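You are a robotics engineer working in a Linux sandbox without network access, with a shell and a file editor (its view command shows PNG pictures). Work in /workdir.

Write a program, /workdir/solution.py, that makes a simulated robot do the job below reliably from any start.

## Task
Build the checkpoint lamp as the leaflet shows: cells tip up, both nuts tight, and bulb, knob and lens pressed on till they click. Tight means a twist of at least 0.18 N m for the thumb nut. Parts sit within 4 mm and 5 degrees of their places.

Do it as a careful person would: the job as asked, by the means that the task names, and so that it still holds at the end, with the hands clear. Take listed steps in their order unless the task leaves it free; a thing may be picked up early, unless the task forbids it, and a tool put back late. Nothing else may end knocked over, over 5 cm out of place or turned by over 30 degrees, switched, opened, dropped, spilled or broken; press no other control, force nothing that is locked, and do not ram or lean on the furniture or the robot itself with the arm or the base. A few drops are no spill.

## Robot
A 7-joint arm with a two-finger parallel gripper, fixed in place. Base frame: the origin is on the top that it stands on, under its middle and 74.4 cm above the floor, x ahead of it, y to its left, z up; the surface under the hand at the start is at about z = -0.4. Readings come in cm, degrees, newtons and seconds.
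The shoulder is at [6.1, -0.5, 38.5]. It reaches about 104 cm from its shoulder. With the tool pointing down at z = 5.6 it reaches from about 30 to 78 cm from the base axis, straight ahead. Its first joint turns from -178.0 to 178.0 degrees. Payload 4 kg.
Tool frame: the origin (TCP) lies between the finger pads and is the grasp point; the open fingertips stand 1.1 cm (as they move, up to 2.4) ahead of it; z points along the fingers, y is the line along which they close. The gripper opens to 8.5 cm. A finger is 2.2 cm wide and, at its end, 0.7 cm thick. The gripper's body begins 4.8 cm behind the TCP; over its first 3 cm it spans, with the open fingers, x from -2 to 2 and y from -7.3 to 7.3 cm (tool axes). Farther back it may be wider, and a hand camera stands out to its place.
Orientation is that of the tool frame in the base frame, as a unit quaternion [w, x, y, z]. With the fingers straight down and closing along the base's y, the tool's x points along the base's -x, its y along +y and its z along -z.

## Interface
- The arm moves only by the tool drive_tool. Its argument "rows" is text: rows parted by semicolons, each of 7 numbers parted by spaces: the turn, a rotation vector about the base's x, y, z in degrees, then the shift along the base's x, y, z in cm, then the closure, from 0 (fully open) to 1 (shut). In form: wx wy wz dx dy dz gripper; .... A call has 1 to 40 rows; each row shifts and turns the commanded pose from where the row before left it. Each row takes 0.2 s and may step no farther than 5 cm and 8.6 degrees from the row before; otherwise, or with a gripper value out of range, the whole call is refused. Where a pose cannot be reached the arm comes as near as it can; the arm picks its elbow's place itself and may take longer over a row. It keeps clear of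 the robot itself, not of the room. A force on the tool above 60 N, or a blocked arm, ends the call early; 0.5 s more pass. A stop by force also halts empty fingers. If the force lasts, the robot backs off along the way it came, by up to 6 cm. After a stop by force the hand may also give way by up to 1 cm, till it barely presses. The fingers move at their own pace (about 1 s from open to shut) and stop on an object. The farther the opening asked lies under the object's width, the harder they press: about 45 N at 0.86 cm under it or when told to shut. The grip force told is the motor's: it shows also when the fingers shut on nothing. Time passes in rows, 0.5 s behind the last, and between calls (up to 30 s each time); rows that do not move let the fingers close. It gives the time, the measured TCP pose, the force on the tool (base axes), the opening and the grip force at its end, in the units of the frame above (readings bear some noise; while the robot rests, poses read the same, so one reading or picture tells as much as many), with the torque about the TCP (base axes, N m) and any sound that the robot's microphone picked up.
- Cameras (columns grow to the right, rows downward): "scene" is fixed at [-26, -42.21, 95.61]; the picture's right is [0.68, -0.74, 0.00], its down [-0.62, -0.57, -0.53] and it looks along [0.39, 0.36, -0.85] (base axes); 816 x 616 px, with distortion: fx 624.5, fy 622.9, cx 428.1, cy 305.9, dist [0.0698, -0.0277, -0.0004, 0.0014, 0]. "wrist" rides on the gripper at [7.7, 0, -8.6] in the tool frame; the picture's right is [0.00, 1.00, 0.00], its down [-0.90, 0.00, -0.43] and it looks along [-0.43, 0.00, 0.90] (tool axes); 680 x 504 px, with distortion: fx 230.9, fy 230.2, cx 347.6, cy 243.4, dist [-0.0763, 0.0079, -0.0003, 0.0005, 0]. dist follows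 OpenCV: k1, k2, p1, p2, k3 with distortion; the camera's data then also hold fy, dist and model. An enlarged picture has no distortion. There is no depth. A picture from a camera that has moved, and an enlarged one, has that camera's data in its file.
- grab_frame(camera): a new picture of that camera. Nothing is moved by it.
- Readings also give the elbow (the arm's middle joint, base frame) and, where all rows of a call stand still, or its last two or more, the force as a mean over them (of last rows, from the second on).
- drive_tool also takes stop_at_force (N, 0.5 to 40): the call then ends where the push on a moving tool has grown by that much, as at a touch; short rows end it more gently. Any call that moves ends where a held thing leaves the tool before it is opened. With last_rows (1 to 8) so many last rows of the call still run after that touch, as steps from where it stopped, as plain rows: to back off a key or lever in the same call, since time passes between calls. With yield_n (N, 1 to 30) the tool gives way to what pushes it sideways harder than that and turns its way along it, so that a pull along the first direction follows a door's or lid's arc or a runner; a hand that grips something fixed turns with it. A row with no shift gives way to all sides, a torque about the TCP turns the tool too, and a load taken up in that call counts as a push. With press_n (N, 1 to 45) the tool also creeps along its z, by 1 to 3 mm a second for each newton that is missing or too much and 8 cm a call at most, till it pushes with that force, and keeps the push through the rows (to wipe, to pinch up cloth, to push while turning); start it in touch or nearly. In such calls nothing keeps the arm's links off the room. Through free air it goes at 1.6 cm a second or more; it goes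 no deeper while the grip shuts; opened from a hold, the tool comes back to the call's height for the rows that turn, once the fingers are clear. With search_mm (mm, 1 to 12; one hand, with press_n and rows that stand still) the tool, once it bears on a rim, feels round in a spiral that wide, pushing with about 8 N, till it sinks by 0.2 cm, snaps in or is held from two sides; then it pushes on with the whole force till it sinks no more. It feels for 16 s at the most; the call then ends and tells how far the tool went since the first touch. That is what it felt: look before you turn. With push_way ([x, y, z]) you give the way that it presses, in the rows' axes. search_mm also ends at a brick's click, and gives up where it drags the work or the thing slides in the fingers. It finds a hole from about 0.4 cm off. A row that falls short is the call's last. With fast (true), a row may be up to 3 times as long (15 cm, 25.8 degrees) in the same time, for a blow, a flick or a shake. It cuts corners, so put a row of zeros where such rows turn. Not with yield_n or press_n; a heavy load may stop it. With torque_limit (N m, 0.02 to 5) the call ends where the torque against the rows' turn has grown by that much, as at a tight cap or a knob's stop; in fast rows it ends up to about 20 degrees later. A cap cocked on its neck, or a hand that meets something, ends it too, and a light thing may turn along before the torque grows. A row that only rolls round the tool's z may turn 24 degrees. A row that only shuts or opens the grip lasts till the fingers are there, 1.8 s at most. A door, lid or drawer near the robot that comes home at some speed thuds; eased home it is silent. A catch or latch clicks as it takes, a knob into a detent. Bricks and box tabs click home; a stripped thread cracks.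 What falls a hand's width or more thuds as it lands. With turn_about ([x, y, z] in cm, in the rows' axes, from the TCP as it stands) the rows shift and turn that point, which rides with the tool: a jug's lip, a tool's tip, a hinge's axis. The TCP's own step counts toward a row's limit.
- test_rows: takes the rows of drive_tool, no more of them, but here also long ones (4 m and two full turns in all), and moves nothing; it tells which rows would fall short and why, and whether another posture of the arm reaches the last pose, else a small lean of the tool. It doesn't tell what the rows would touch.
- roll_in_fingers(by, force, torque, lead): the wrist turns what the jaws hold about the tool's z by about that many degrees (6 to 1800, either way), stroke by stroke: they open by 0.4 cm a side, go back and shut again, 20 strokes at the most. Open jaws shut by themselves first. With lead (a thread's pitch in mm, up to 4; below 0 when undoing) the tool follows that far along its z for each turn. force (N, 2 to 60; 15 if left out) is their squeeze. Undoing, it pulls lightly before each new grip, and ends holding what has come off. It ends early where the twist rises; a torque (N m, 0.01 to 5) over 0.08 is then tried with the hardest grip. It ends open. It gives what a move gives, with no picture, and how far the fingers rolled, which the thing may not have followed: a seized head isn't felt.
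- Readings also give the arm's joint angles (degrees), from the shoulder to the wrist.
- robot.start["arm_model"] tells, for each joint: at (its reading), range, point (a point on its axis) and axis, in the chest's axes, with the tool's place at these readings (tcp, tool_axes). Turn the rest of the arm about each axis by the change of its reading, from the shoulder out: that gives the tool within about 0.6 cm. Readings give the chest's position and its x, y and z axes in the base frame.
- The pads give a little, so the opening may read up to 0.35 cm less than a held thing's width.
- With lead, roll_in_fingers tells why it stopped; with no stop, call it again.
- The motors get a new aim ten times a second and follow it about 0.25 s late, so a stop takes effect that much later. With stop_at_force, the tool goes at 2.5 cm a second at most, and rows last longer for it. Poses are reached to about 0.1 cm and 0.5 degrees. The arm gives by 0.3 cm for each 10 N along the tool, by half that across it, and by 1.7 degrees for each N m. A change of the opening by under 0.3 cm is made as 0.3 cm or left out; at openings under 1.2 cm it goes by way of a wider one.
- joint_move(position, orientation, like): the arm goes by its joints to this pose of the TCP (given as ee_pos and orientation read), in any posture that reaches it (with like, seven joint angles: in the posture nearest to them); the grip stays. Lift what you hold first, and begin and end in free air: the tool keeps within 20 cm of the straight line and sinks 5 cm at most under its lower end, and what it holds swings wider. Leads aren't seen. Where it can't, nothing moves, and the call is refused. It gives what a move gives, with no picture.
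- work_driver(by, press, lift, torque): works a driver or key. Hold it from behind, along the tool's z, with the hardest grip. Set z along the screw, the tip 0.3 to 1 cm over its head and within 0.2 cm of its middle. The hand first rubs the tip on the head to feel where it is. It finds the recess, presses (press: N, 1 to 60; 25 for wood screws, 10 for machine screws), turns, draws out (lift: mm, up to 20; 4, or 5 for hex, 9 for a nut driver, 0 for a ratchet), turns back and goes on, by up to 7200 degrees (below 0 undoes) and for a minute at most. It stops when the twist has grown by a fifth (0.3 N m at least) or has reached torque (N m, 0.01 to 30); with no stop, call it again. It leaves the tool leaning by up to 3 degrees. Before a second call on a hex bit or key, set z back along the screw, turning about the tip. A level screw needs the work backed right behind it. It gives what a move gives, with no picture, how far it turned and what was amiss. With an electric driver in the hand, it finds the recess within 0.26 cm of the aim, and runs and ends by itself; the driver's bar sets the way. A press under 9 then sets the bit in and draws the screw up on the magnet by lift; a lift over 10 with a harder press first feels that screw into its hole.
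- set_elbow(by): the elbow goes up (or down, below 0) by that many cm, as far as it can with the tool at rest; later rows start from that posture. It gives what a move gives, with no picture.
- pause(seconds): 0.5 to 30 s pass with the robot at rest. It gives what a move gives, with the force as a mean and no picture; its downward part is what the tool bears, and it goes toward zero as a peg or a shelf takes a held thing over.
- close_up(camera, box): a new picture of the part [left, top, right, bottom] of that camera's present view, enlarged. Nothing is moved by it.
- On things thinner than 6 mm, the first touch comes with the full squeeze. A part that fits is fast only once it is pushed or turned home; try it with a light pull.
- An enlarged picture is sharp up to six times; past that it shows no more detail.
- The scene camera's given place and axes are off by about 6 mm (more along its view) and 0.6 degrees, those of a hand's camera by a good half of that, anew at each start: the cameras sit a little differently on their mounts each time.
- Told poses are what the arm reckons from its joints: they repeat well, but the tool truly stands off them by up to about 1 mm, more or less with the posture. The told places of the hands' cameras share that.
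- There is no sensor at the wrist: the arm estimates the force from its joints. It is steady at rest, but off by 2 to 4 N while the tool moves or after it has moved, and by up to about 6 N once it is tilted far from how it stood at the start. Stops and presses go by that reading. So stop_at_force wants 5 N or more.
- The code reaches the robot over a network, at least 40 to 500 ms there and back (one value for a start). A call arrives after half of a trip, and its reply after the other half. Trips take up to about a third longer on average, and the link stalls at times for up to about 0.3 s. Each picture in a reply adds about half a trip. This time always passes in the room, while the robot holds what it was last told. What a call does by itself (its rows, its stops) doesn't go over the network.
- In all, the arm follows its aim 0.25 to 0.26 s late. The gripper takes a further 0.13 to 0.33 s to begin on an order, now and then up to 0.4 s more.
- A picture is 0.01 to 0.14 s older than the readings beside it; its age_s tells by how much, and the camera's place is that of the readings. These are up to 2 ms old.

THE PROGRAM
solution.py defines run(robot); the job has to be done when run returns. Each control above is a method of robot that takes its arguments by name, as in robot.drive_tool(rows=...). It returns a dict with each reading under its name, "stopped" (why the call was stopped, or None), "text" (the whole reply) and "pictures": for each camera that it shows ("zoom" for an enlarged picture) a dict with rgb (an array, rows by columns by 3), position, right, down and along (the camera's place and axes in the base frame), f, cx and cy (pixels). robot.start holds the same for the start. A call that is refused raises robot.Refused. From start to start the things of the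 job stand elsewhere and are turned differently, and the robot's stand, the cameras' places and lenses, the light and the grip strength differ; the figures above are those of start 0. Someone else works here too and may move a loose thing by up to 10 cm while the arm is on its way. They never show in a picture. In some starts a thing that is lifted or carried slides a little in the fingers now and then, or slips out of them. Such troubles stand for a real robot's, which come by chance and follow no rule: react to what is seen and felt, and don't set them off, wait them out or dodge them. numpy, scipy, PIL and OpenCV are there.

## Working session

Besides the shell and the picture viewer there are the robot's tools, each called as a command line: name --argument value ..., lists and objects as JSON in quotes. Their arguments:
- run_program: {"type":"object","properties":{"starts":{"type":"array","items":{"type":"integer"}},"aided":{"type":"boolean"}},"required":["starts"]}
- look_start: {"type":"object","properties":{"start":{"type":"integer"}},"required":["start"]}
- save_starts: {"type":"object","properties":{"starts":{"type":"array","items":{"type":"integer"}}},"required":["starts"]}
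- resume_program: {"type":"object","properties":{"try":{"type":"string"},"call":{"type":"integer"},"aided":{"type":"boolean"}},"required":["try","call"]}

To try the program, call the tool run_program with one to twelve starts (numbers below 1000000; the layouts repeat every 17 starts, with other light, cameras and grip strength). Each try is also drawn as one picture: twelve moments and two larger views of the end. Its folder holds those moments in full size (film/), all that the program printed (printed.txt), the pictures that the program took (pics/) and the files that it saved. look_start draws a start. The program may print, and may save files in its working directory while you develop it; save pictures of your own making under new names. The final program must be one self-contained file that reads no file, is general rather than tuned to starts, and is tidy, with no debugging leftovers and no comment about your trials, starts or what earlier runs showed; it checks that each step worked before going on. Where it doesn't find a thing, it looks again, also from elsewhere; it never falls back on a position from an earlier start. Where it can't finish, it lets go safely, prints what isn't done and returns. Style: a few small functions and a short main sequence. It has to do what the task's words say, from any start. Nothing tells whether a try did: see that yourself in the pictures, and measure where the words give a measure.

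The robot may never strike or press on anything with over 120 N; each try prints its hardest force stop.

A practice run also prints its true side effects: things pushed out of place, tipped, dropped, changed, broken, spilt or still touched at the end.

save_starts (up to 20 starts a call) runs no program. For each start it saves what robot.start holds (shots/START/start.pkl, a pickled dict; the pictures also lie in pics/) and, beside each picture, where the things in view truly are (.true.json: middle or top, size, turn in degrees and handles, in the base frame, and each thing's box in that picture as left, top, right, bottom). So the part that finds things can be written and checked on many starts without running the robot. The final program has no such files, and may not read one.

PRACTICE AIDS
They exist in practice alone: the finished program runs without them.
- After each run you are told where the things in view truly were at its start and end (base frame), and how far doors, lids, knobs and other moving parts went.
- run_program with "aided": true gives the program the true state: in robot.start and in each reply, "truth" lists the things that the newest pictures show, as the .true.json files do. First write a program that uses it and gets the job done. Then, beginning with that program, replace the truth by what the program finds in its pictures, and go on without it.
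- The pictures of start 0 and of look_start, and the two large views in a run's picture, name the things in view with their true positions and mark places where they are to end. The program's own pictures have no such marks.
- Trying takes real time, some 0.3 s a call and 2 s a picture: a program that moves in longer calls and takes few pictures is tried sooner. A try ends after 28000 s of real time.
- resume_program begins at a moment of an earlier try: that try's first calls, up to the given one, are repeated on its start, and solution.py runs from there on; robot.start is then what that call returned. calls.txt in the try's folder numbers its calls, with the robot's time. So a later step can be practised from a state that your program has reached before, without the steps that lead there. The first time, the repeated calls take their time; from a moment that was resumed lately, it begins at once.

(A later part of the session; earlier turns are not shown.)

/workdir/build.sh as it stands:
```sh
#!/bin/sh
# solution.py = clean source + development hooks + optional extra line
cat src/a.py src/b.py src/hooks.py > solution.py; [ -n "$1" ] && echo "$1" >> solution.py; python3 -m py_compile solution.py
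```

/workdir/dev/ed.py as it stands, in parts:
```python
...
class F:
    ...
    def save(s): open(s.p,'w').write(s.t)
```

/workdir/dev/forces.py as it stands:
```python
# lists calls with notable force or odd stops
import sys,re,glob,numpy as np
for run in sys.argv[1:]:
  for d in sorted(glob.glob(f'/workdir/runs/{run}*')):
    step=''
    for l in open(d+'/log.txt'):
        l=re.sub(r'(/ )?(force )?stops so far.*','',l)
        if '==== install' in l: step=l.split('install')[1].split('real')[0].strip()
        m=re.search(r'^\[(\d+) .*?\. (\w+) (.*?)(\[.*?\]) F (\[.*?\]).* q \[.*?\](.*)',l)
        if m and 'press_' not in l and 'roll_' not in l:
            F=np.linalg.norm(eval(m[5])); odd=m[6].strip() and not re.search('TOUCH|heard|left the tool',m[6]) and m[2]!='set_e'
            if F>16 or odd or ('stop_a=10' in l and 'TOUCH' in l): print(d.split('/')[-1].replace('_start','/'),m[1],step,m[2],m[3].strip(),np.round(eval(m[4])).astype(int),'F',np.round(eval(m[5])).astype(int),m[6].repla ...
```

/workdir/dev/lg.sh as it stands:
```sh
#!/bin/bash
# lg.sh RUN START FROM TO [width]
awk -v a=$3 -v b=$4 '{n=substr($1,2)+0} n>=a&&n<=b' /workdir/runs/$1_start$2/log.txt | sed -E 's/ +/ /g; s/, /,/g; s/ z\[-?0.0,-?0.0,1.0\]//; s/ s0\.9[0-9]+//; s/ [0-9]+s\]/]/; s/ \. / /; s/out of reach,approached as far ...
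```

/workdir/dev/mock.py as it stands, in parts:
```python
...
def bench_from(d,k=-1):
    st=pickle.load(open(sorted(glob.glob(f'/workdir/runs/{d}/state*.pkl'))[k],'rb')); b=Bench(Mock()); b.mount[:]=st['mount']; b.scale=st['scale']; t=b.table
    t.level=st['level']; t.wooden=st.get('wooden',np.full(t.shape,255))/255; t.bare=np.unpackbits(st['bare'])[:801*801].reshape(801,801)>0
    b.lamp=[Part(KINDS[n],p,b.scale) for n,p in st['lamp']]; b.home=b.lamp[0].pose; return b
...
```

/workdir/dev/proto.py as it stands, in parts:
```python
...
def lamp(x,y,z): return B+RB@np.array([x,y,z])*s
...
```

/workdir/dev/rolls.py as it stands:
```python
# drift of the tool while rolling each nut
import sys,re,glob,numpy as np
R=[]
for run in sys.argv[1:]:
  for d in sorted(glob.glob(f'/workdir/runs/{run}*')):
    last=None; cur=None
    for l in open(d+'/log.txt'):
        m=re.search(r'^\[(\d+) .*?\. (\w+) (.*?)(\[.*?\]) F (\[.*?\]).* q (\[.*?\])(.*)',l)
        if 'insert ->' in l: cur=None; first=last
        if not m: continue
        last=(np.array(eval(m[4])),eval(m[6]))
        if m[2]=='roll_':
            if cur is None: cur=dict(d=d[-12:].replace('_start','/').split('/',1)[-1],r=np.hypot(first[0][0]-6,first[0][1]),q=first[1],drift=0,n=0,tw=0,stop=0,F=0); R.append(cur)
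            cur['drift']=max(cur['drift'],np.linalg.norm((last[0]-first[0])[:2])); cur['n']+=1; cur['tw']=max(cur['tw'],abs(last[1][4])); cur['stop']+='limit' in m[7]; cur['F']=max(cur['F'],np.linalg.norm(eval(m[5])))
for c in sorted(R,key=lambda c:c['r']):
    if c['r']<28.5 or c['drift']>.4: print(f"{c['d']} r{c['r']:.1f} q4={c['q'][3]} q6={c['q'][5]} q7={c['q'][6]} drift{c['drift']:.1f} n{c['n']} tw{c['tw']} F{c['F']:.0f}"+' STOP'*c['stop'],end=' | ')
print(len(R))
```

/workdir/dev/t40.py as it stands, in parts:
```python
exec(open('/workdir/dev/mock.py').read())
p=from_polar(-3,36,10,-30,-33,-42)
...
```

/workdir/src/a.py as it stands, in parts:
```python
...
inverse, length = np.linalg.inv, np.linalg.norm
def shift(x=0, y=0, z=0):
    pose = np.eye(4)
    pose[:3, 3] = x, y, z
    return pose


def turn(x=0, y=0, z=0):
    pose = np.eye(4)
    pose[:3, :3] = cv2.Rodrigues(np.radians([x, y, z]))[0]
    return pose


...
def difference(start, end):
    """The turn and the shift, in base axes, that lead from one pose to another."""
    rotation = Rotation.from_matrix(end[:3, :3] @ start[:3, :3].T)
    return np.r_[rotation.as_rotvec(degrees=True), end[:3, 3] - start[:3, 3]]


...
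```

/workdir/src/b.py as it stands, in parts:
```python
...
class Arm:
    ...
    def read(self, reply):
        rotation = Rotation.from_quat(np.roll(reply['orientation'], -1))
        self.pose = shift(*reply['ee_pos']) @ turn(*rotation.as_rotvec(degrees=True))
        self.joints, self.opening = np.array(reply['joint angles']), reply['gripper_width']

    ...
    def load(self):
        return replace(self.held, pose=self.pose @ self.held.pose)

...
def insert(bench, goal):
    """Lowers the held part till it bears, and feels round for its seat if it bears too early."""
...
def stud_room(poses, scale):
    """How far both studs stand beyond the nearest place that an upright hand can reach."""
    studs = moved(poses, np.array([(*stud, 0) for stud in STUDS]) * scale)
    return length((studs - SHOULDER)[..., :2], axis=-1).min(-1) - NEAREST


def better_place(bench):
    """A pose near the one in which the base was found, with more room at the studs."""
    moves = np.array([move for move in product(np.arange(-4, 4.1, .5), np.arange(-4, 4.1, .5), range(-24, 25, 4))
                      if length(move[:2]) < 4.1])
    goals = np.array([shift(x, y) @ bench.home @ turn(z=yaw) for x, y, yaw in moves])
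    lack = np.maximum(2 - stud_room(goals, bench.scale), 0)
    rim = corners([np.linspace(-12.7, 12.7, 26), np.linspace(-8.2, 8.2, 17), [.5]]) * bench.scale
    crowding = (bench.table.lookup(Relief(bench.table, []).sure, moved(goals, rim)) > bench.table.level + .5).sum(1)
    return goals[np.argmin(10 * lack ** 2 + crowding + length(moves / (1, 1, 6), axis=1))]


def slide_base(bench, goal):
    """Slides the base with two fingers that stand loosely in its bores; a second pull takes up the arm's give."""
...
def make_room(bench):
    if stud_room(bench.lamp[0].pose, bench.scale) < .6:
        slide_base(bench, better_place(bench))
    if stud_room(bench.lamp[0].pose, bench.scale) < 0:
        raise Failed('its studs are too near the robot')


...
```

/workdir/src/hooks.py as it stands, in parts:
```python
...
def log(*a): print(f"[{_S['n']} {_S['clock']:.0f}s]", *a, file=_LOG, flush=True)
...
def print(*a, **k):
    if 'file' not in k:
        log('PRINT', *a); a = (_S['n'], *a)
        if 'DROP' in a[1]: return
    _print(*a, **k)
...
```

```bash
cd /workdir; cat > dev/t45.py <<'E'
exec(open('/workdir/dev/mock.py').read())
import re,os
def P(x,y,yaw): return shift(x,y)@turn(z=yaw)
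for d in sorted(glob.glob('/workdir/runs/02[148]*')):
    L=open(d+'/log.txt').read().split('==== install')[0]
    f=[(float(m[1]),float(m[2]),float(m[3]),float(m[4]),m.start()) for m in re.finditer(r'fit <base \[\s*(\S+)\s+(\S+)\s+\S+\s*\].*?yaw(\S+) s(\S+)',L)]
    h=[x for x in f if x[4]<L.index('calibrate ->')][-1]; e=f[-1]; n=int(d.split('start')[1])
    r0,r1=(stud_room(P(*x[:3]),x[3]) for x in (h,e))
    if r0<3.5: print(n,n%17,f'home {h[:3]} room {r0:.1f} -> {r1:.1f} moved {np.hypot(e[0]-h[0],e[1]-h[1]):.1f} {e[2]-h[2]:.0f}', (re.search('better_place -> (.*)',L) or ' -')[1][:40], re.findall(r'stop_a=30 \S+ \S+ \S+ F (\[.*?\])',L))
E
python3 dev/t45.py
```

```text
204 0 home (27.69, -8.61, 72.0) room -0.5 -> 1.5 moved 2.1 0 [30.19 -8.61 -0.2 ][-37.0, 176.2, 112.1] ['[-11.5, -0.1, 1.9]', '[-15.2, 3.3, 5.4]']
206 2 home (39.18, 0.2, 147.8) room 2.6 -> 2.6 moved 0.0 0 - []
208 4 home (28.43, -16.44, 76.0) room 1.3 -> 1.3 moved 0.0 0 - []
211 7 home (31.76, -3.62, 93.1) room 1.1 -> 1.1 moved 0.0 0 - []
216 12 home (32.33, -14.69, 83.5) room 3.5 -> 3.5 moved 0.0 0 - []
218 14 home (16.65, -23.15, 51.5) room -1.5 -> 1.3 moved 2.2 -5 [ 18.15 -25.15  -0.4 ][-145.3, 106.2, 18 ['[-2.0, 10.3, 0.0]', '[-3.6, 11.4, 2.2]']
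220 16 home (31.17, -0.85, 98.6) room 0.3 -> 1.0 moved 0.7 -1 [32.17 -0.35 -0.9 ][-179.6, -12.2, -87.6 ['[-9.1, -9.4, 0.6]', '[-11.9, -13.2, 1.4]']
242 4 home (28.39, -16.45, 76.0) room 1.2 -> 1.2 moved 0.0 0 - []
246 8 home (28.54, -10.12, 91.0) room -2.0 -> 1.5 moved 2.2 -17 [ 29.54 -12.12  -0.02][117.7, 136.1, 0.0 ['[-1.4, 4.6, 1.9]', '[-2.3, 4.8, 4.3]']
247 9 home (31.22, 4.69, 75.8) room -1.1 -> 1.2 moved 1.7 5 [33.22  4.69 -0.61][25.0, 178.3, 90.0] ['[-5.2, 0.1, 2.0]', '[-5.3, -0.1, 1.3]']
249 11 home (34.28, 10.18, 81.7) room 2.7 -> 2.7 moved 0.0 0 - []
251 13 home (25.53, 12.57, 85.0) room -5.2 -> 1.8 moved 4.1 23 [29.53 12.07 -0.05][-166.3, 68.9, -126.9 ['[-0.4, 0.0, 3.1]', '[-15.9, -8.9, 1.7]', '[-11.5, -19.6, -5.8]']
252 14 home (16.61, -23.03, 51.5) room -1.7 -> 1.2 moved 1.7 -9 [ 18.11 -24.53  -0.48][-178.8, -20.7, -9 ['[-2.9, 4.4, 0.3]', '[-3.4, 5.4, 1.5]']
255 0 home (27.73, -8.66, 72.3) room -0.5 -> 1.5 moved 1.8 -3 [29.73 -9.66 -0.27][177.2, 31.6, -70.2] ['[-11.1, 5.1, -0.9]', '[-13.5, 7.0, 1.8]']
0 0 home (27.71, -8.67, 72.2) room -0.5 -> 0.8 moved 1.2 -1 [29.71 -9.17 -0.34][178.9, 19.6, -76.8] ['[-22.3, -3.0, 2.2]', '[-0.4, 0.7, -0.9]', '[-7.4, 2.9, 0.9]']
274 2 home (39.3, 0.15, 147.8) room 2.7 -> 2.7 moved 0.0 0 - []
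279 7 home (31.66, -3.52, 93.1) room 1.0 -> 1.0 moved 0.0 0 - []
288 16 home (31.24, -0.89, 98.6) room 0.4 -> 1.2 moved 0.6 -2 [32.24 -0.89 -1.02][-134.3, 119.8, 180.0 ['[-9.3, 0.3, 2.3]', '[-12.7, 0.9, 2.8]']
291 2 home (39.24, 0.18, 148.0) room 2.6 -> 2.6 moved 0.0 0 - []
296 7 home (31.72, -3.58, 93.0) room 1.1 -> 1.1 moved 0.0 0 - []
305 16 home (31.26, -0.91, 98.7) room 0.4 -> 1.3 moved 0.8 -1 [32.26 -0.41 -1.01][-133.3, 121.0, 180.0 ['[-5.0, -6.2, -2.9]', '[-6.8, -3.6, 0.0]']
```

```bash
cd /workdir; python3 - <<'E'
import glob,pickle
last=None
for f in sorted(glob.glob('runs/028_start279/view*.pkl')):
    t=[x['centre'] for x in pickle.load(open(f,'rb'))[0] if x['name']=='leaflet']
    if t:
        if t!=last: print('prev',globals().get('pf'),'now',f[-8:-4],t)
        last=t; pf=f[-8:-4]
E
grep -E "LOCATED|PRINT|==== " runs/028_start279/log.txt | sed -E 's/ [0-9]+s\]/]/; s/ +/ /g; s/ real.*//' | awk '{n=substr($1,2)+0} (n>300&&n<560)||n>680' | cut -c1-110; grep -E "locate (lens|thumb)" runs/028_start279/log.txt | cut -c1-70
```

```text
prev None now 0113 [[54.1, -5.4, 13.4]]
prev 0543 now 0707 [[54.3, -5.3, 13.4]]
prev 0724 now 0746 [[54.4, -5.3, 13.4]]
[322] ==== install thumb nut
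[329] LOCATED thumb nut tipped 0 score 0.60 true thumb nut tilt 0 off [-0.01 -0.02 -0.06]
[338] PRINT thumb nut: it slipped out of the fingers
[345] ==== install thumb nut
[359] LOCATED thumb nut tipped 180 score 0.48 true thumb nut tilt 180 off [ 0.1 -0.01 0.05]
[377] PRINT thumb nut: it slipped out of the fingers
[385] ==== install thumb nut
[399] LOCATED thumb nut tipped 180 score 0.51 true thumb nut tilt 180 off [ 0.06 -0.02 0.08]
[435] LOCATED thumb nut tipped 90 score 0.54 true thumb nut tilt 90 off [0.15 0.07 0.03]
[448] PRINT thumb nut: it slipped out of the fingers
[455] ==== install thumb nut
[469] LOCATED thumb nut tipped 90 score 0.52 true thumb nut tilt 90 off [0.16 0.13 0.05]
[506] LOCATED thumb nut tipped 0 score 0.66 true thumb nut tilt 0 off [ 0.01 -0.02 -0.02]
[543] ==== install reflector ring
[550] LOCATED reflector ring tipped 0 score 0.42 true reflector ring tilt 0 off [ 0.03 -0.11 -0.5 ]
[689] ==== install lens
[696] LOCATED lens tipped 0 score 0.53 true amber lens tilt 0 off [ 0.12 -0.02 -0.1 ]
[704] PRINT lens: it slipped out of the fingers
[710] ==== install lens
[717] LOCATED lens tipped 90 score 0.48 true amber lens tilt 90 off [ 0.18 0.2 -0.06]
[753] LOCATED lens tipped 90 score 0.55 true amber lens tilt 90 off [-0.31 0.33 -0.06]
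[783] LOCATED lens tipped 0 score 0.52 true amber lens tilt 0 off [ 0.02 -0.04 -0.1 ]
[812] PRINT The lamp is built.
[255 484s] locate thumb nut -> <thumb nut [14.93  7.15 -0.73] z[0.0, 0
[285 536s] locate thumb nut -> <thumb nut [32.59 25.66 -0.73] z[0.0, 0
[329 793s] locate thumb nut -> <thumb nut [25.31 41.22 -0.73] z[0.0, 0
[359 872s] locate thumb nut -> <thumb nut [29.   54.61  0.74] z[0.0, 0
[399 975s] locate thumb nut -> <thumb nut [45.34 32.52  0.71] z[0.0, 0
[435 1079s] locate thumb nut -> <thumb nut [40.15 33.62  0.57] z[-0.50
[469 1173s] locate thumb nut -> <thumb nut [41.3  29.09  0.55] z[-0.79
[506 1270s] locate thumb nut -> <thumb nut [32.49 25.62 -0.77] z[0.0, 
[696 1787s] locate lens -> <lens [ 30.58 -25.38  -0.73] z[0.0, 0.0, 1.
[717 1829s] locate lens -> <lens [ 34.08 -26.47   3.56] z[0.994, 0.112
[753 1910s] locate lens -> <lens [ 39.   -46.13   3.56] z[-0.254, 0.96
[783 1980s] locate lens -> <lens [ 25.78 -25.26  -0.73] z[0.0, 0.0, 1.
```

```bash
cd /workdir; sed 's/F>16/np.linalg.norm(eval(m[5])[:2])>6/' dev/forces.py > /tmp/f6.py; python3 /tmp/f6.py 028_start279 | head -20; dev/lg.sh 028 279 543 750 140 | grep -E "cheapest|===="
```

```text
[543] ==== install reflector ring real 2202 cpu 323
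[550] cheapest -> <plan 0.3 [59.0,31.0,1.0,-0.0,-0.0,1.0] [-7.0,26.0,10.0,-0.0,0.0,-3.0]>
[550] cheapest -> <plan 8.0 [59.0,31.0,1.0,-0.0,-0.0,1.0] [52.0,32.0,1.0,-0.0,0.0,-7.0]>
[573] ==== install bulb real 2252 cpu 331
[580] cheapest -> <plan 112.4 [-78.0,33.0,2.0,-8.0,-49.0,-9.0] [-10.0,27.0,14.0,38.0,14.0,-70.0]>
[580] cheapest -> <plan 17.3 [-78.0,34.0,2.0,0.0,0.0,-9.0] [-91.0,36.0,2.0,0.0,0.0,-44.0]>
[605] cheapest -> <plan 12.9 [-91.0,36.0,2.0,-21.0,-21.0,-45.0] [-3.0,26.0,13.0,-60.0,7.0,83.0]>
[605] cheapest -> <plan 17.6 [-91.0,36.0,2.0,0.0,0.0,-44.0] [-52.0,56.0,2.0,-0.0,0.0,-8.0]>
[651] ==== install knob real 2416 cpu 360
[658] cheapest -> <plan 0.8 [48.0,23.0,2.0,-0.0,5.0,2.0] [4.0,30.0,10.0,5.0,-1.0,-104.0]>
[658] cheapest -> <plan 8.1 [48.0,23.0,2.0,-0.0,5.0,2.0] [44.0,32.0,2.0,-0.0,5.0,1.0]>
[689] ==== install lens real 2490 cpu 367
[696] cheapest -> <plan 0.0 [-46.0,35.0,10.0,-0.0,0.0,-4.0] [-7.0,26.0,18.0,-0.0,0.0,-3.0]>
[696] cheapest -> <plan 8.0 [-46.0,35.0,10.0,-0.0,0.0,-4.0] [-52.0,32.0,10.0,-0.0,-0.0,7.0]>
[710] ==== install lens real 2518 cpu 374
[717] cheapest -> none
[717] cheapest -> <plan 38.5 [-35.0,45.0,5.0,10.0,-11.0,-139.0] [-50.0,48.0,5.0,6.0,14.0,-25.0]>
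```

View /workdir/runs/028_start279/film.png

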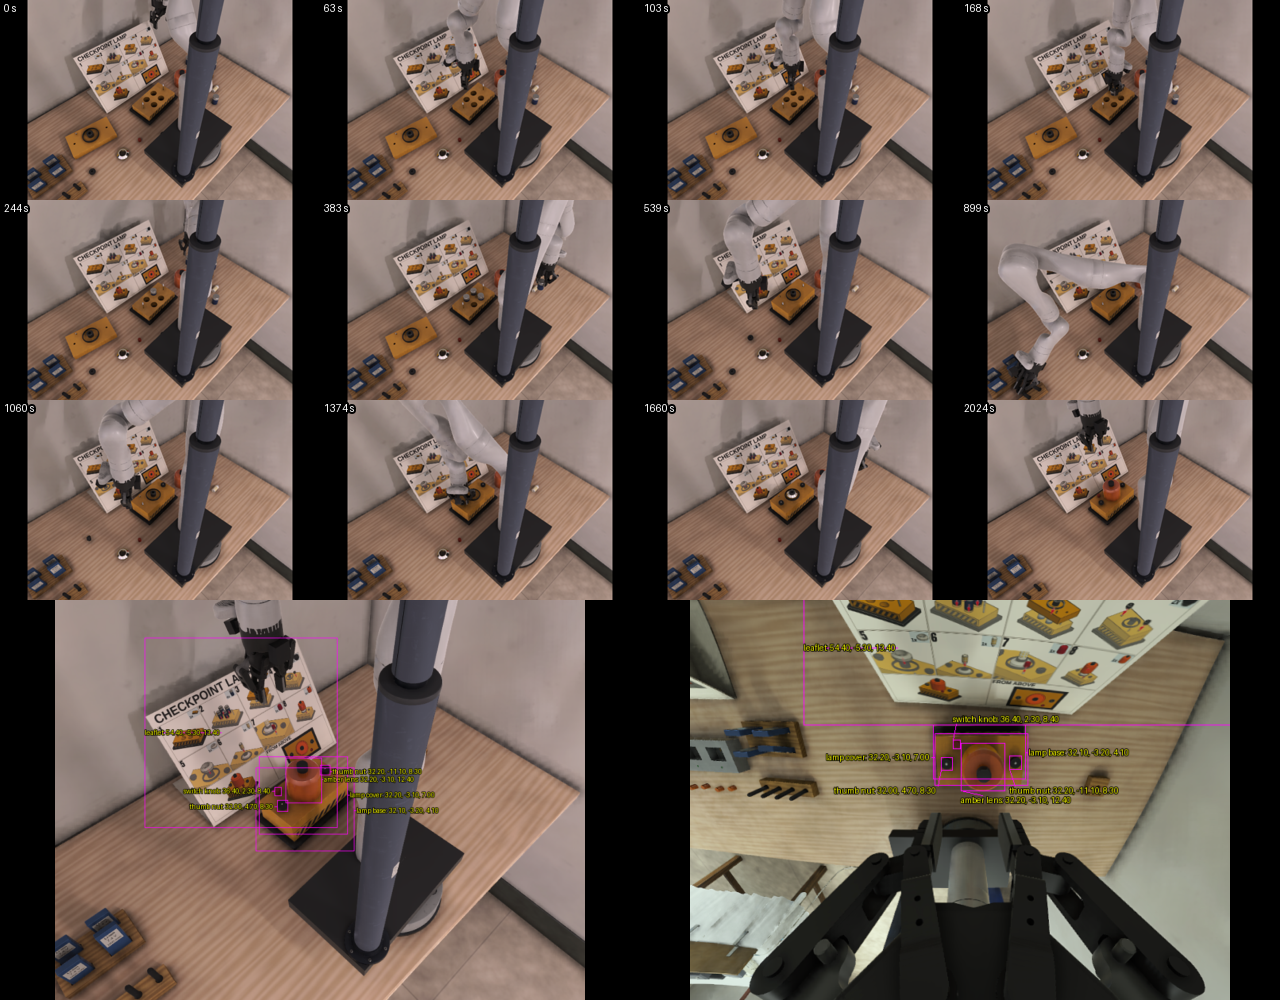

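```bash
cd /workdir; python3 - <<'E'
import glob,json,collections
c=collections.Counter(); S=set()
for f in glob.glob('shots/*/**/*.true.json',recursive=True):
    S.add(f.split('/')[1]); d=json.load(open(f)); d=d if isinstance(d,list) else d.get('things',d)
    for t in d: c[t['name'],t.get('tilt')]+=1
print(len(S),dict(c))
E
cat > /tmp/e.py <<'E'
import sys; sys.path.insert(0,'/workdir/dev'); from ed import *
b=F('b')
b.sub('''    lack = np.maximum(2 - stud_room(goals, bench.scale), 0)
''','''    lack = np.interp(stud_room(goals, bench.scale), (-8, 0, 2, 3.2), (400, 40, 2.4, 0))
''')
b.sub('np.argmin(10 * lack ** 2 + crowding','np.argmin(lack + crowding')
b.sub('''    if stud_room(bench.lamp[0].pose, bench.scale) < .6:
        slide_base(bench, better_place(bench))
''','''    if stud_room(bench.lamp[0].pose, bench.scale) < 1.8:
        slide_base(bench, better_place(bench))
''')
b.save()
E
python3 /tmp/e.py
cat > dev/t46.py <<'E'
exec(open('/workdir/dev/mock.py').read())
import re,os
def P(x,y,yaw): return shift(x,y)@turn(z=yaw)
for d in sorted(glob.glob('/workdir/runs/02[48]*')):
    L=open(d+'/log.txt').read().split('==== install')[0]
    f=[(float(m[1]),float(m[2]),float(m[3]),float(m[4]),m.start()) for m in re.finditer(r'fit <base \[\s*(\S+)\s+(\S+)\s+\S+\s*\].*?yaw(\S+) s(\S+)',L)]
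    h=[x for x in f if x[4]<L.index('calibrate ->')][-1]; n=int(d.split('start')[1]); b=bench_from(os.path.basename(d),0); b.home=shift(z=b.table.level)@P(*h[:3])
    r0=stud_room(b.home,b.scale)
    if r0<1.8: g=better_place(b); print(n%17,f'{r0:.1f} -> {stud_room(g,b.scale):.1f}',difference(b.home,g)[2:5],end='; ')
E
python3 dev/t46.py
```

```text
35 {('lamp base', 0): 70, ('lamp cell', 0): 270, ('lamp cover', 0): 70, ('reflector ring', 0): 70, ('thumb nut', 0): 134, ('plug-in bulb', 90): 68, ('amber lens', 0): 70, ('switch knob', 0): 68, ('leaflet', 0): 56, ('bulb block', 90): 4, ('stub aerial', 0): 6, ('bulb block', 0): 18, ('bulb block', 180): 4, ('battery pack', 0): 14, ('battery block', 0): 2}
4 1.2 -> 3.2 [-4.   1.5  0. ]; 8 -2.0 -> 3.3 [-24.    2.   -1.5]; 9 -1.1 -> 3.1 [12.   2.5 -0.5]; 13 -5.2 -> 1.9 [24.   4.  -0.5]; 14 -1.7 -> 3.2 [-20.   1.  -2.]; 0 -0.5 -> 3.1 [-4.   3.  -1.5]; 0 -0.5 -> 3.1 [-4.   3.  -1.5]; 7 1.0 -> 3.2 [-8.   1.   0.5]; 16 0.4 -> 3.2 [-8.   1.5  1. ]; 7 1.1 -> 3.2 [-8.   1.   0.5]; 16 0.4 -> 3.2 [-8.   1.5  1. ]; 
```

```bash
cd /workdir; cat > /tmp/e.py <<'E'
import sys; sys.path.insert(0,'/workdir/dev'); from ed import *
b=F('b')
b.sub('length(moves / (1, 1, 6), axis=1))]','length(moves / (1, 1, 6), axis=1) ** 2 / 3)]')
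b.save()
E
python3 /tmp/e.py; python3 dev/t46.py; ./build.sh
```

```text
4 1.2 -> 3.2 [-4.   1.5  0. ]; 8 -2.0 -> 2.9 [-20.   2.  -2.]; 9 -1.1 -> 3.1 [12.   2.5 -0.5]; 13 -5.2 -> 1.9 [24.   4.  -0.5]; 14 -1.7 -> 3.0 [-16.    1.5  -2. ]; 0 -0.5 -> 2.5 [-4.   2.5 -1. ]; 0 -0.5 -> 2.5 [-4.   2.5 -1. ]; 7 1.0 -> 3.2 [-8.   1.   0.5]; 16 0.4 -> 3.2 [-8.   1.5  1. ]; 7 1.1 -> 3.2 [-8.   1.   0.5]; 16 0.4 -> 3.2 [-8.   1.5  1. ]; 
```

run_program --starts '[306,307,309,310,313,314,315,316,319,320,321,322]' --aided true

```text
start 306: the program ran to its end; ended at 2942 s after 858 calls; force stops 1, the hardest at 85 N; side effects: none; picture: runs/029_start306/film.png
truly, at the start (base frame, cm): lamp base middle [27.7, -8.7, 4.3], turned -108.0 degrees; lamp cell middle [14.2, -32.8, 2.4], turned -26.0 degrees; lamp cell middle [33.2, -48.2, 2.4], turned -16.0 degrees; lamp cell middle [32.6, -26.6, 2.4], turned 71.0 degrees; lamp cell middle [19.9, -23.8, 2.4], turned -54.0 degrees; lamp cover middle [39.9, 19.9, 2.3], turned -133.0 degrees; reflector ring middle [20.6, 35.7, 0.5], turned 48.0 degrees; thumb nut middle [14.2, 12.0, 0.4], turned -17.0 degrees; thumb nut middle [18.9, 20.2, 0.4], turned 76.0 degrees; plug-in bulb middle [1.6, -27.9, 0.6], turned 34.0 degrees; amber lens middle [23.9, -34.7, 4.3], turned 117.0 degrees; switch knob middle [41.6, 2.4, 0.4], turned -164.0 degrees; leaflet middle [51.9, -17.6, 12.4], turned -97.0 degrees; bulb block middle [19.9, -45.3, 0.6], turned -98.0 degrees
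truly, at the end (base frame, cm): lamp base middle [34.4, 2.1, 5.1], turned -119.0 degrees; lamp cover middle [34.2, 2.2, 7.9], turned 61.0 degrees; reflector ring middle [20.6, 35.7, 0.5], turned 48.0 degrees; thumb nut middle [30.3, -4.2, 9.1], turned -150.0 degrees; thumb nut middle [37.6, 8.9, 9.2], turned 85.0 degrees; plug-in bulb middle [1.6, -27.9, 0.6], turned 34.0 degrees; amber lens middle [23.9, -34.7, 4.3], turned 117.0 degrees; leaflet middle [51.9, -17.6, 12.4], turned -97.0 degrees
386 thumb nut: it does not come tight
443 thumb nut: it is nowhere to be seen
481 thumb nut: it is nowhere to be seen
546 thumb nut: it is nowhere to be seen
586 thumb nut: it is nowhere to be seen
631 thumb nut: the lamp could not be measured
632 thumb nut: it slipped out of the fingers
693 thumb nut: it is nowhere to be seen
774 thumb nut: it is nowhere to be seen
855 thumb nut: it is nowhere to be seen
858 Not done: thumb nut, reflector ring, bulb, knob, lens

start 307: the program ran to its end; ended at 1348 s after 589 calls; force stops 0; side effects: none; picture: runs/029_start307/film.png
truly, at the start (base frame, cm): lamp base middle [35.7, 0.7, 4.3], turned 76.0 degrees; lamp cell middle [43.6, -16.9, 2.5], turned -148.0 degrees; lamp cell middle [27.2, -20.4, 2.5], turned -128.0 degrees; lamp cell middle [37.9, -16.0, 2.5], turned -156.0 degrees; lamp cell middle [48.1, -26.7, 2.5], turned 176.0 degrees; lamp cover middle [39.4, 37.3, 2.4], turned 164.0 degrees; reflector ring middle [12.2, 44.4, 0.5], turned 137.0 degrees; thumb nut middle [14.4, 12.7, 0.4], turned 160.0 degrees; thumb nut middle [20.6, 14.3, 0.4], turned -8.0 degrees; plug-in bulb middle [29.9, -29.0, 0.7], turned -10.0 degrees; amber lens middle [14.8, -27.6, 4.3], turned 7.0 degrees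; switch knob middle [32.2, 16.9, 0.5], turned 16.0 degrees; battery pack middle [38.2, 56.8, 4.0], turned -89.0 degrees; battery pack middle [32.8, 56.8, 4.0], turned -89.0 degrees; stub aerial middle [21.0, 54.0, 4.1], turned -89.0 degrees; stub aerial middle [20.9, 58.5, 4.1], turned -89.0 degrees
truly, at the end (base frame, cm): lamp base middle [35.7, 0.7, 4.3], turned 76.0 degrees; lamp cover middle [35.7, 0.6, 7.0], turned 76.0 degrees; thumb nut middle [37.4, 7.9, 8.2], turned 107.0 degrees; thumb nut middle [33.9, -6.6, 8.2], turned -117.0 degrees; amber lens middle [35.7, 0.6, 12.2], turned 73.0 degrees; switch knob middle [40.8, 4.6, 8.3], turned -158.0 degrees; leaflet middle [57.9, 6.7, 12.5], turned -89.0 degrees
407 bulb: the hand met something beside it
588 The lamp is built.

start 309: the program ran to its end; ended at 1237 s after 492 calls; force stops 0; side effects: none; picture: runs/029_start309/film.png
truly, at the start (base frame, cm): lamp base middle [35.7, 35.0, 4.4], turned 94.0 degrees; lamp cell middle [21.6, 0.3, 2.5], turned -160.0 degrees; lamp cell middle [22.6, 9.0, 2.5], turned -100.0 degrees; lamp cell middle [39.3, 11.8, 2.5], turned 90.0 degrees; lamp cell middle [21.4, 17.1, 2.5], turned -147.0 degrees; lamp cover middle [41.7, 72.5, 2.4], turned 114.0 degrees; reflector ring middle [16.6, 65.0, 0.5], turned 166.0 degrees; thumb nut middle [14.4, 42.8, 0.4], turned -53.0 degrees; thumb nut middle [36.5, 51.4, 0.4], turned 12.0 degrees; plug-in bulb middle [28.3, 18.1, 0.7], turned 20.0 degrees; amber lens middle [49.7, 0.8, 4.4], turned 75.0 degrees; switch knob middle [19.5, 40.4, 0.4], turned -49.0 degrees; leaflet middle [57.1, 34.1, 13.5], turned -88.0 degrees
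truly, at the end (base frame, cm): lamp base middle [35.7, 35.0, 4.4], turned 94.0 degrees; lamp cover middle [35.7, 35.1, 7.2], turned 93.0 degrees; thumb nut middle [35.2, 42.7, 8.5], turned 42.0 degrees; thumb nut middle [36.2, 27.3, 8.5], turned 142.0 degrees; amber lens middle [35.7, 35.1, 12.5], turned 128.0 degrees; switch knob middle [39.5, 40.6, 8.5], turned 14.0 degrees; bulb block middle [30.5, 0.5, 2.5], turned -87.0 degrees
491 The lamp is built.

start 310: the program ran to its end; ended at 1438 s after 629 calls; force stops 0; side effects: none; picture: runs/029_start310/film.png
truly, at the start (base frame, cm): lamp base middle [28.4, -16.4, 4.3], turned -104.0 degrees; lamp cell middle [0.5, -35.8, 2.3], turned 174.0 degrees; lamp cell middle [29.8, -34.0, 2.3], turned 46.0 degrees; lamp cell middle [13.0, -47.4, 2.3], turned 160.0 degrees; lamp cell middle [21.4, -38.3, 2.3], turned -130.0 degrees; lamp cover middle [41.9, 6.2, 2.2], turned -105.0 degrees; reflector ring middle [39.1, 24.0, 0.2], turned -110.0 degrees; thumb nut middle [28.4, 21.8, 0.1], turned 87.0 degrees; thumb nut middle [25.6, 12.0, 0.1], turned -83.0 degrees; plug-in bulb middle [13.7, -40.5, 0.4], turned -16.0 degrees; amber lens middle [32.0, -59.3, 4.3], turned 93.0 degrees; switch knob middle [51.2, 7.9, 0.1], turned 127.0 degrees; bulb block middle [18.3, -52.8, 0.4], turned -105.0 degrees
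truly, at the end (base frame, cm): lamp base middle [29.2, -17.2, 4.3], turned -106.0 degrees; lamp cover middle [29.2, -17.2, 7.1], turned -107.0 degrees; thumb nut middle [31.5, -9.6, 8.4], turned 13.0 degrees; thumb nut middle [27.0, -24.8, 8.4], turned 177.0 degrees; amber lens middle [29.2, -17.2, 12.6], turned 126.0 degrees; switch knob middle [23.6, -21.2, 8.5], turned -29.0 degrees; leaflet middle [52.6, -23.8, 13.3], turned -105.0 degrees
140 cell: it slipped out of the fingers
196 cell: it is no longer where it was seen
629 The lamp is built.

start 313: the program ran to its end; ended at 1308 s after 533 calls; force stops 0; side effects: none; picture: runs/029_start313/film.png
truly, at the start (base frame, cm): lamp base middle [31.7, -3.6, 4.1], turned 93.0 degrees; lamp cell middle [38.3, -40.8, 2.2], turned -31.0 degrees; lamp cell middle [24.1, -47.7, 2.2], turned 130.0 degrees; lamp cell middle [8.1, -26.6, 2.2], turned 15.0 degrees; lamp cell middle [18.0, -18.6, 2.2], turned 67.0 degrees; lamp cover middle [39.2, 31.5, 2.1], turned 76.0 degrees; reflector ring middle [21.9, 26.8, 0.1], turned -119.0 degrees; thumb nut middle [25.3, 41.2, 0.0], turned 173.0 degrees; plug-in bulb middle [13.1, -34.8, 0.3], turned -88.0 degrees; amber lens middle [30.7, -25.4, 4.1], turned -42.0 degrees; switch knob middle [21.4, 16.8, 0.1], turned 32.0 degrees; leaflet middle [54.1, -5.4, 13.4], turned -94.0 degrees
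truly, at the end (base frame, cm): lamp base middle [32.2, -3.0, 4.1], turned 89.0 degrees; lamp cover middle [32.2, -3.1, 7.0], turned 88.0 degrees; thumb nut middle [32.4, 4.9, 8.3], turned -44.0 degrees; thumb nut middle [32.1, -10.9, 8.3], turned 63.0 degrees; amber lens middle [32.2, -3.1, 12.4], turned -4.0 degrees; switch knob middle [36.6, 2.2, 8.4], turned -139.0 degrees; leaflet middle [54.1, -5.4, 13.4], turned -94.0 degrees
533 The lamp is built.

start 314: the program ran to its end; ended at 1004 s after 558 calls; force stops 0; side effects: none; picture: runs/029_start314/film.png
truly, at the start (base frame, cm): lamp base middle [28.6, -10.1, 4.5], turned -89.0 degrees; lamp cell middle [16.1, -17.4, 2.6], turned 0.0 degrees; lamp cell middle [44.0, -14.3, 2.6], turned 14.0 degrees; lamp cell middle [19.0, -33.6, 2.6], turned 177.0 degrees; lamp cell middle [17.8, -41.6, 2.6], turned 66.0 degrees; lamp cover middle [39.3, 18.5, 2.5], turned -93.0 degrees; reflector ring middle [18.0, 21.2, 0.6], turned -58.0 degrees; thumb nut middle [40.4, -1.8, 0.5], turned 94.0 degrees; thumb nut middle [20.0, 29.1, 0.5], turned -35.0 degrees; plug-in bulb middle [23.5, -50.6, 0.8], turned 96.0 degrees; amber lens middle [30.2, -33.5, 4.5], turned 20.0 degrees; switch knob middle [19.8, 6.6, 0.6], turned 22.0 degrees; bulb block middle [29.2, -46.6, 2.6], turned -91.0 degrees
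truly, at the end (base frame, cm): lamp base middle [30.0, -13.1, 4.5], turned -107.0 degrees; lamp cell middle [16.0, -17.2, 2.6], turned -4.0 degrees; lamp cell middle [44.0, -14.3, 2.6], turned 14.0 degrees; lamp cell middle [18.8, -33.4, 2.6], turned -174.0 degrees; lamp cell middle [17.8, -41.6, 2.6], turned 66.0 degrees; lamp cover middle [39.3, 18.5, 2.5], turned -93.0 degrees; reflector ring middle [18.0, 21.2, 0.6], turned -58.0 degrees; thumb nut middle [40.4, -1.8, 0.5], turned 94.0 degrees; thumb nut middle [20.0, 29.1, 0.5], turned -35.0 degrees; plug-in bulb middle [23.5, -50.6, 0.8], turned 96.0 degrees; amber lens middle [30.2, -33.5, 4.5], turned 20.0 degrees; switch knob middle [19.8, 6.6, 0.6], turned 22.0 degrees; leaflet middle [57.3, -10.5, 12.5], turned -91.0 degrees
103 cell: the lamp could not be measured
150 cell: the lamp could not be measured
202 cell: the lamp could not be measured
249 cell: the lamp could not be measured
301 cell: the lamp could not be measured
349 cell: the lamp could not be measured
401 cell: the lamp could not be measured
448 cell: the lamp could not be measured
500 cell: the lamp could not be measured
547 cell: the lamp could not be measured
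558 Not done: cell, cell, cell, cell, cover, thumb nut, thumb nut, reflector ring, bulb, knob, lens

start 315: the program ran to its end; ended at 1612 s after 584 calls; force stops 0; side effects: none; picture: runs/029_start315/film.png
truly, at the start (base frame, cm): lamp base middle [31.2, 4.7, 4.3], turned -104.0 degrees; lamp cell middle [41.8, -28.3, 2.3], turned 53.0 degrees; lamp cell middle [22.1, -38.4, 2.3], turned 99.0 degrees; lamp cell middle [37.3, -19.6, 2.3], turned -20.0 degrees; lamp cover middle [45.8, 26.7, 2.2], turned -103.0 degrees; reflector ring middle [25.6, 40.6, 0.3], turned 168.0 degrees; thumb nut middle [42.8, 5.7, 0.2], turned 14.0 degrees; thumb nut middle [25.0, 28.4, 0.2], turned 78.0 degrees; plug-in bulb middle [35.3, -26.1, 0.5], turned 125.0 degrees; amber lens middle [17.7, -14.6, 4.3], turned -127.0 degrees; switch knob middle [16.8, 20.4, 0.2], turned 122.0 degrees; leaflet middle [58.1, -2.7, 13.0], turned -105.0 degrees; bulb block middle [21.4, -30.0, 2.3], turned -104.0 degrees
truly, at the end (base frame, cm): lamp base middle [33.7, 5.5, 4.3], turned -97.0 degrees; lamp cell middle [30.8, 3.2, 4.1], turned 56.0 degrees; lamp cell middle [31.5, 8.6, 4.1], turned 175.0 degrees; lamp cell middle [36.0, 2.6, 4.1], turned -168.0 degrees; lamp cell middle [36.6, 8.0, 4.1], turned -147.0 degrees; lamp cover middle [45.8, 26.7, 2.2], turned -103.0 degrees; reflector ring middle [25.6, 40.6, 0.3], turned 168.0 degrees; thumb nut middle [42.8, 5.7, 0.2], turned 14.0 degrees; thumb nut middle [25.0, 28.4, 0.2], turned 78.0 degrees; plug-in bulb middle [35.3, -26.1, 0.5], turned 125.0 degrees; amber lens middle [17.7, -14.6, 4.3], turned -127.0 degrees; switch knob middle [16.8, 20.4, 0.2], turned 122.0 degrees; leaflet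 middle [58.1, -2.7, 13.0], turned -105.0 degrees
211 cell: it does not sit on its place
244 cell: it is nowhere to be seen
293 cell: it is nowhere to be seen
338 cell: it is nowhere to be seen
383 cell: it is nowhere to be seen
424 cell: it is nowhere to be seen
463 cell: it is nowhere to be seen
500 cell: it is nowhere to be seen
544 cell: it is nowhere to be seen
581 cell: it is nowhere to be seen
584 Not done: cell, cover, thumb nut, thumb nut, reflector ring, bulb, knob, lens

start 316: the program ran to its end; ended at 1265 s after 514 calls; force stops 0; side effects: none; picture: runs/029_start316/film.png
truly, at the start (base frame, cm): lamp base middle [29.7, 27.3, 4.8], turned -28.0 degrees; lamp cell middle [26.4, 11.2, 2.8], turned -127.0 degrees; lamp cell middle [22.9, 3.3, 2.8], turned 107.0 degrees; lamp cell middle [31.1, 0.8, 2.8], turned -58.0 degrees; lamp cell middle [47.5, -11.8, 2.8], turned -81.0 degrees; lamp cover middle [37.1, 53.8, 2.7], turned -89.0 degrees; reflector ring middle [16.6, 52.3, 0.8], turned 30.0 degrees; thumb nut middle [48.6, 59.3, 0.7], turned 76.0 degrees; thumb nut middle [26.9, 44.9, 0.7], turned -78.0 degrees; plug-in bulb middle [42.9, -2.1, 1.0], turned 64.0 degrees; amber lens middle [39.4, 7.9, 4.8], turned -176.0 degrees; switch knob middle [24.9, 53.9, 0.7], turned -151.0 degrees; leaflet middle [58.4, 28.7, 12.9], turned -88.0 degrees
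truly, at the end (base frame, cm): lamp base middle [29.7, 27.2, 4.8], turned -28.0 degrees; lamp cover middle [29.8, 27.2, 7.6], turned -28.0 degrees; thumb nut middle [22.9, 30.9, 8.8], turned -173.0 degrees; thumb nut middle [36.5, 23.6, 8.8], turned 26.0 degrees; amber lens middle [29.8, 27.2, 12.9], turned -115.0 degrees; switch knob middle [32.5, 21.1, 8.9], turned -140.0 degrees; bulb block middle [30.7, -9.4, 1.0], turned -89.0 degrees
55 cell: it is no longer where it was seen
513 The lamp is built.

start 319: the program ran to its end; ended at 1403 s after 551 calls; force stops 0; side effects: none; picture: runs/029_start319/film.png
truly, at the start (base frame, cm): lamp base middle [25.5, 12.6, 4.8], turned -95.0 degrees; lamp cell middle [28.8, -10.5, 2.9], turned 164.0 degrees; lamp cell middle [10.4, -25.4, 2.9], turned 81.0 degrees; lamp cell middle [16.7, -31.0, 2.9], turned -29.0 degrees; lamp cell middle [23.8, -4.9, 2.9], turned 18.0 degrees; lamp cover middle [33.8, 37.2, 2.8], turned -89.0 degrees; reflector ring middle [16.0, 42.3, 0.8], turned -14.0 degrees; thumb nut middle [22.1, 30.9, 0.7], turned -119.0 degrees; thumb nut middle [6.8, 32.4, 0.7], turned -60.0 degrees; plug-in bulb middle [38.6, -27.3, 1.0], turned 110.0 degrees; amber lens middle [37.8, -10.1, 4.8], turned 164.0 degrees; switch knob middle [49.6, 33.3, 0.7], turned 117.0 degrees; leaflet middle [54.8, 6.8, 12.3], turned -90.0 degrees; battery pack middle [36.0, 64.7, 4.3], turned -89.0 degrees; battery pack middle [30.5, 64.6, 4.3], turned -89.0 degrees; stub aerial middle [18.8, 61.7, 4.4], turned -89.0 degrees
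truly, at the end (base frame, cm): lamp base middle [28.8, 12.1, 4.8], turned -74.0 degrees; lamp cover middle [28.8, 12.1, 7.7], turned 106.0 degrees; thumb nut middle [31.0, 4.5, 9.0], turned 120.0 degrees; thumb nut middle [26.6, 19.7, 9.0], turned -170.0 degrees; amber lens middle [28.8, 12.1, 13.1], turned -60.0 degrees; switch knob middle [31.4, 18.5, 9.0], turned 62.0 degrees; leaflet middle [54.8, 6.8, 12.3], turned -90.0 degrees
114 cell: it is no longer where it was seen
548 The lamp is built.

start 320: the program ran to its end; ended at 1222 s after 471 calls; force stops 0; side effects: none; picture: runs/029_start320/film.png
truly, at the start (base frame, cm): lamp base middle [16.7, -23.1, 4.3], turned 52.0 degrees; lamp cell middle [-7.2, -44.9, 2.4], turned 160.0 degrees; lamp cell middle [-4.9, -24.9, 2.4], turned -68.0 degrees; lamp cell middle [8.7, -60.9, 2.4], turned -104.0 degrees; lamp cell middle [-12.0, -41.8, 2.4], turned 114.0 degrees; lamp cover middle [39.9, -12.3, 2.3], turned -38.0 degrees; reflector ring middle [33.3, 12.9, 0.4], turned -114.0 degrees; thumb nut middle [26.0, -31.1, 0.3], turned -5.0 degrees; thumb nut middle [45.2, 1.3, 0.3], turned 91.0 degrees; plug-in bulb middle [9.2, -69.6, 0.6], turned -73.0 degrees; amber lens middle [3.7, -39.0, 4.3], turned -34.0 degrees; switch knob middle [5.3, -18.2, 0.3], turned -4.0 degrees; bulb block middle [-9.7, -53.2, 0.6], turned -130.0 degrees
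truly, at the end (base frame, cm): lamp base middle [18.3, -24.9, 4.3], turned 38.0 degrees; lamp cover middle [18.1, -25.1, 7.1], turned 38.0 degrees; thumb nut middle [24.3, -20.2, 8.3], turned -112.0 degrees; thumb nut middle [12.2, -29.7, 8.3], turned -103.0 degrees; amber lens middle [18.1, -25.1, 12.4], turned -6.0 degrees; switch knob middle [24.8, -25.1, 8.4], turned -66.0 degrees; stub aerial middle [41.9, 18.5, 3.8], turned -130.0 degrees; battery pack middle [52.6, 12.8, 3.7], turned -130.0 degrees; battery pack middle [56.6, 9.5, 3.7], turned -130.0 degrees; stub aerial middle [44.6, 21.8, 3.8], turned -130.0 degrees
470 The lamp is built.

start 321: the program ran to its end; ended at 1544 s after 523 calls; force stops 0; side effects: none; picture: runs/029_start321/film.png
truly, at the start (base frame, cm): lamp base middle [40.0, 27.7, 4.4], turned 10.0 degrees; lamp cell middle [63.8, 52.4, 2.5], turned 140.0 degrees; lamp cell middle [74.2, 40.4, 2.5], turned 70.0 degrees; lamp cell middle [63.7, 42.1, 2.5], turned 124.0 degrees; lamp cell middle [50.3, 42.4, 2.5], turned -52.0 degrees; lamp cover middle [12.2, 36.1, 2.4], turned 5.0 degrees; reflector ring middle [16.2, 21.9, 0.5], turned 165.0 degrees; thumb nut middle [37.4, 10.3, 0.4], turned 165.0 degrees; thumb nut middle [-4.1, 29.7, 0.4], turned 117.0 degrees; plug-in bulb middle [58.1, 29.5, 0.7], turned 59.0 degrees; amber lens middle [62.7, 18.5, 4.4], turned -24.0 degrees; switch knob middle [43.3, 43.2, 0.5], turned 59.0 degrees; leaflet middle [36.8, 56.9, 12.1], turned 11.0 degrees
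truly, at the end (base frame, cm): lamp base middle [39.9, 27.4, 4.4], turned 10.0 degrees; lamp cover middle [39.8, 27.3, 7.1], turned 11.0 degrees; thumb nut middle [47.2, 28.7, 8.3], turned 180.0 degrees; thumb nut middle [32.5, 26.0, 8.3], turned -10.0 degrees; amber lens middle [39.8, 27.3, 12.2], turned -3.0 degrees; switch knob middle [45.6, 24.3, 8.4], turned 50.0 degrees
197 cover: it is no longer where it was seen
520 The lamp is built.

start 322: the program ran to its end; ended at 1290 s after 503 calls; force stops 0; side effects: none; picture: runs/029_start322/film.png
truly, at the start (base frame, cm): lamp base middle [31.2, -0.9, 3.8], turned -81.0 degrees; lamp cell middle [14.9, -32.9, 1.9], turned 162.0 degrees; lamp cell middle [25.3, -28.3, 1.9], turned 8.0 degrees; lamp cell middle [49.6, -30.6, 1.9], turned 171.0 degrees; lamp cell middle [31.4, -46.7, 1.9], turned 2.0 degrees; lamp cover middle [39.5, 25.6, 1.8], turned -93.0 degrees; reflector ring middle [16.9, 29.3, -0.1], turned -68.0 degrees; thumb nut middle [28.8, 18.9, -0.2], turned -17.0 degrees; thumb nut middle [28.2, 26.7, -0.2], turned -12.0 degrees; plug-in bulb middle [18.3, -22.4, 0.1], turned -39.0 degrees; amber lens middle [36.6, -25.3, 3.8], turned 77.0 degrees; switch knob middle [44.6, -7.1, -0.1], turned 144.0 degrees; bulb block middle [28.1, -38.9, 0.1], turned -93.0 degrees
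truly, at the end (base frame, cm): lamp base middle [32.8, -0.8, 3.8], turned -87.0 degrees; lamp cover middle [32.8, -0.8, 6.6], turned 93.0 degrees; thumb nut middle [32.3, 6.8, 7.8], turned -35.0 degrees; thumb nut middle [33.2, -8.4, 7.8], turned -141.0 degrees; amber lens middle [32.8, -0.8, 11.8], turned 110.0 degrees; switch knob middle [36.5, 4.6, 7.9], turned -22.0 degrees; leaflet middle [58.7, -4.4, 11.8], turned -93.0 degrees
503 The lamp is built.
```

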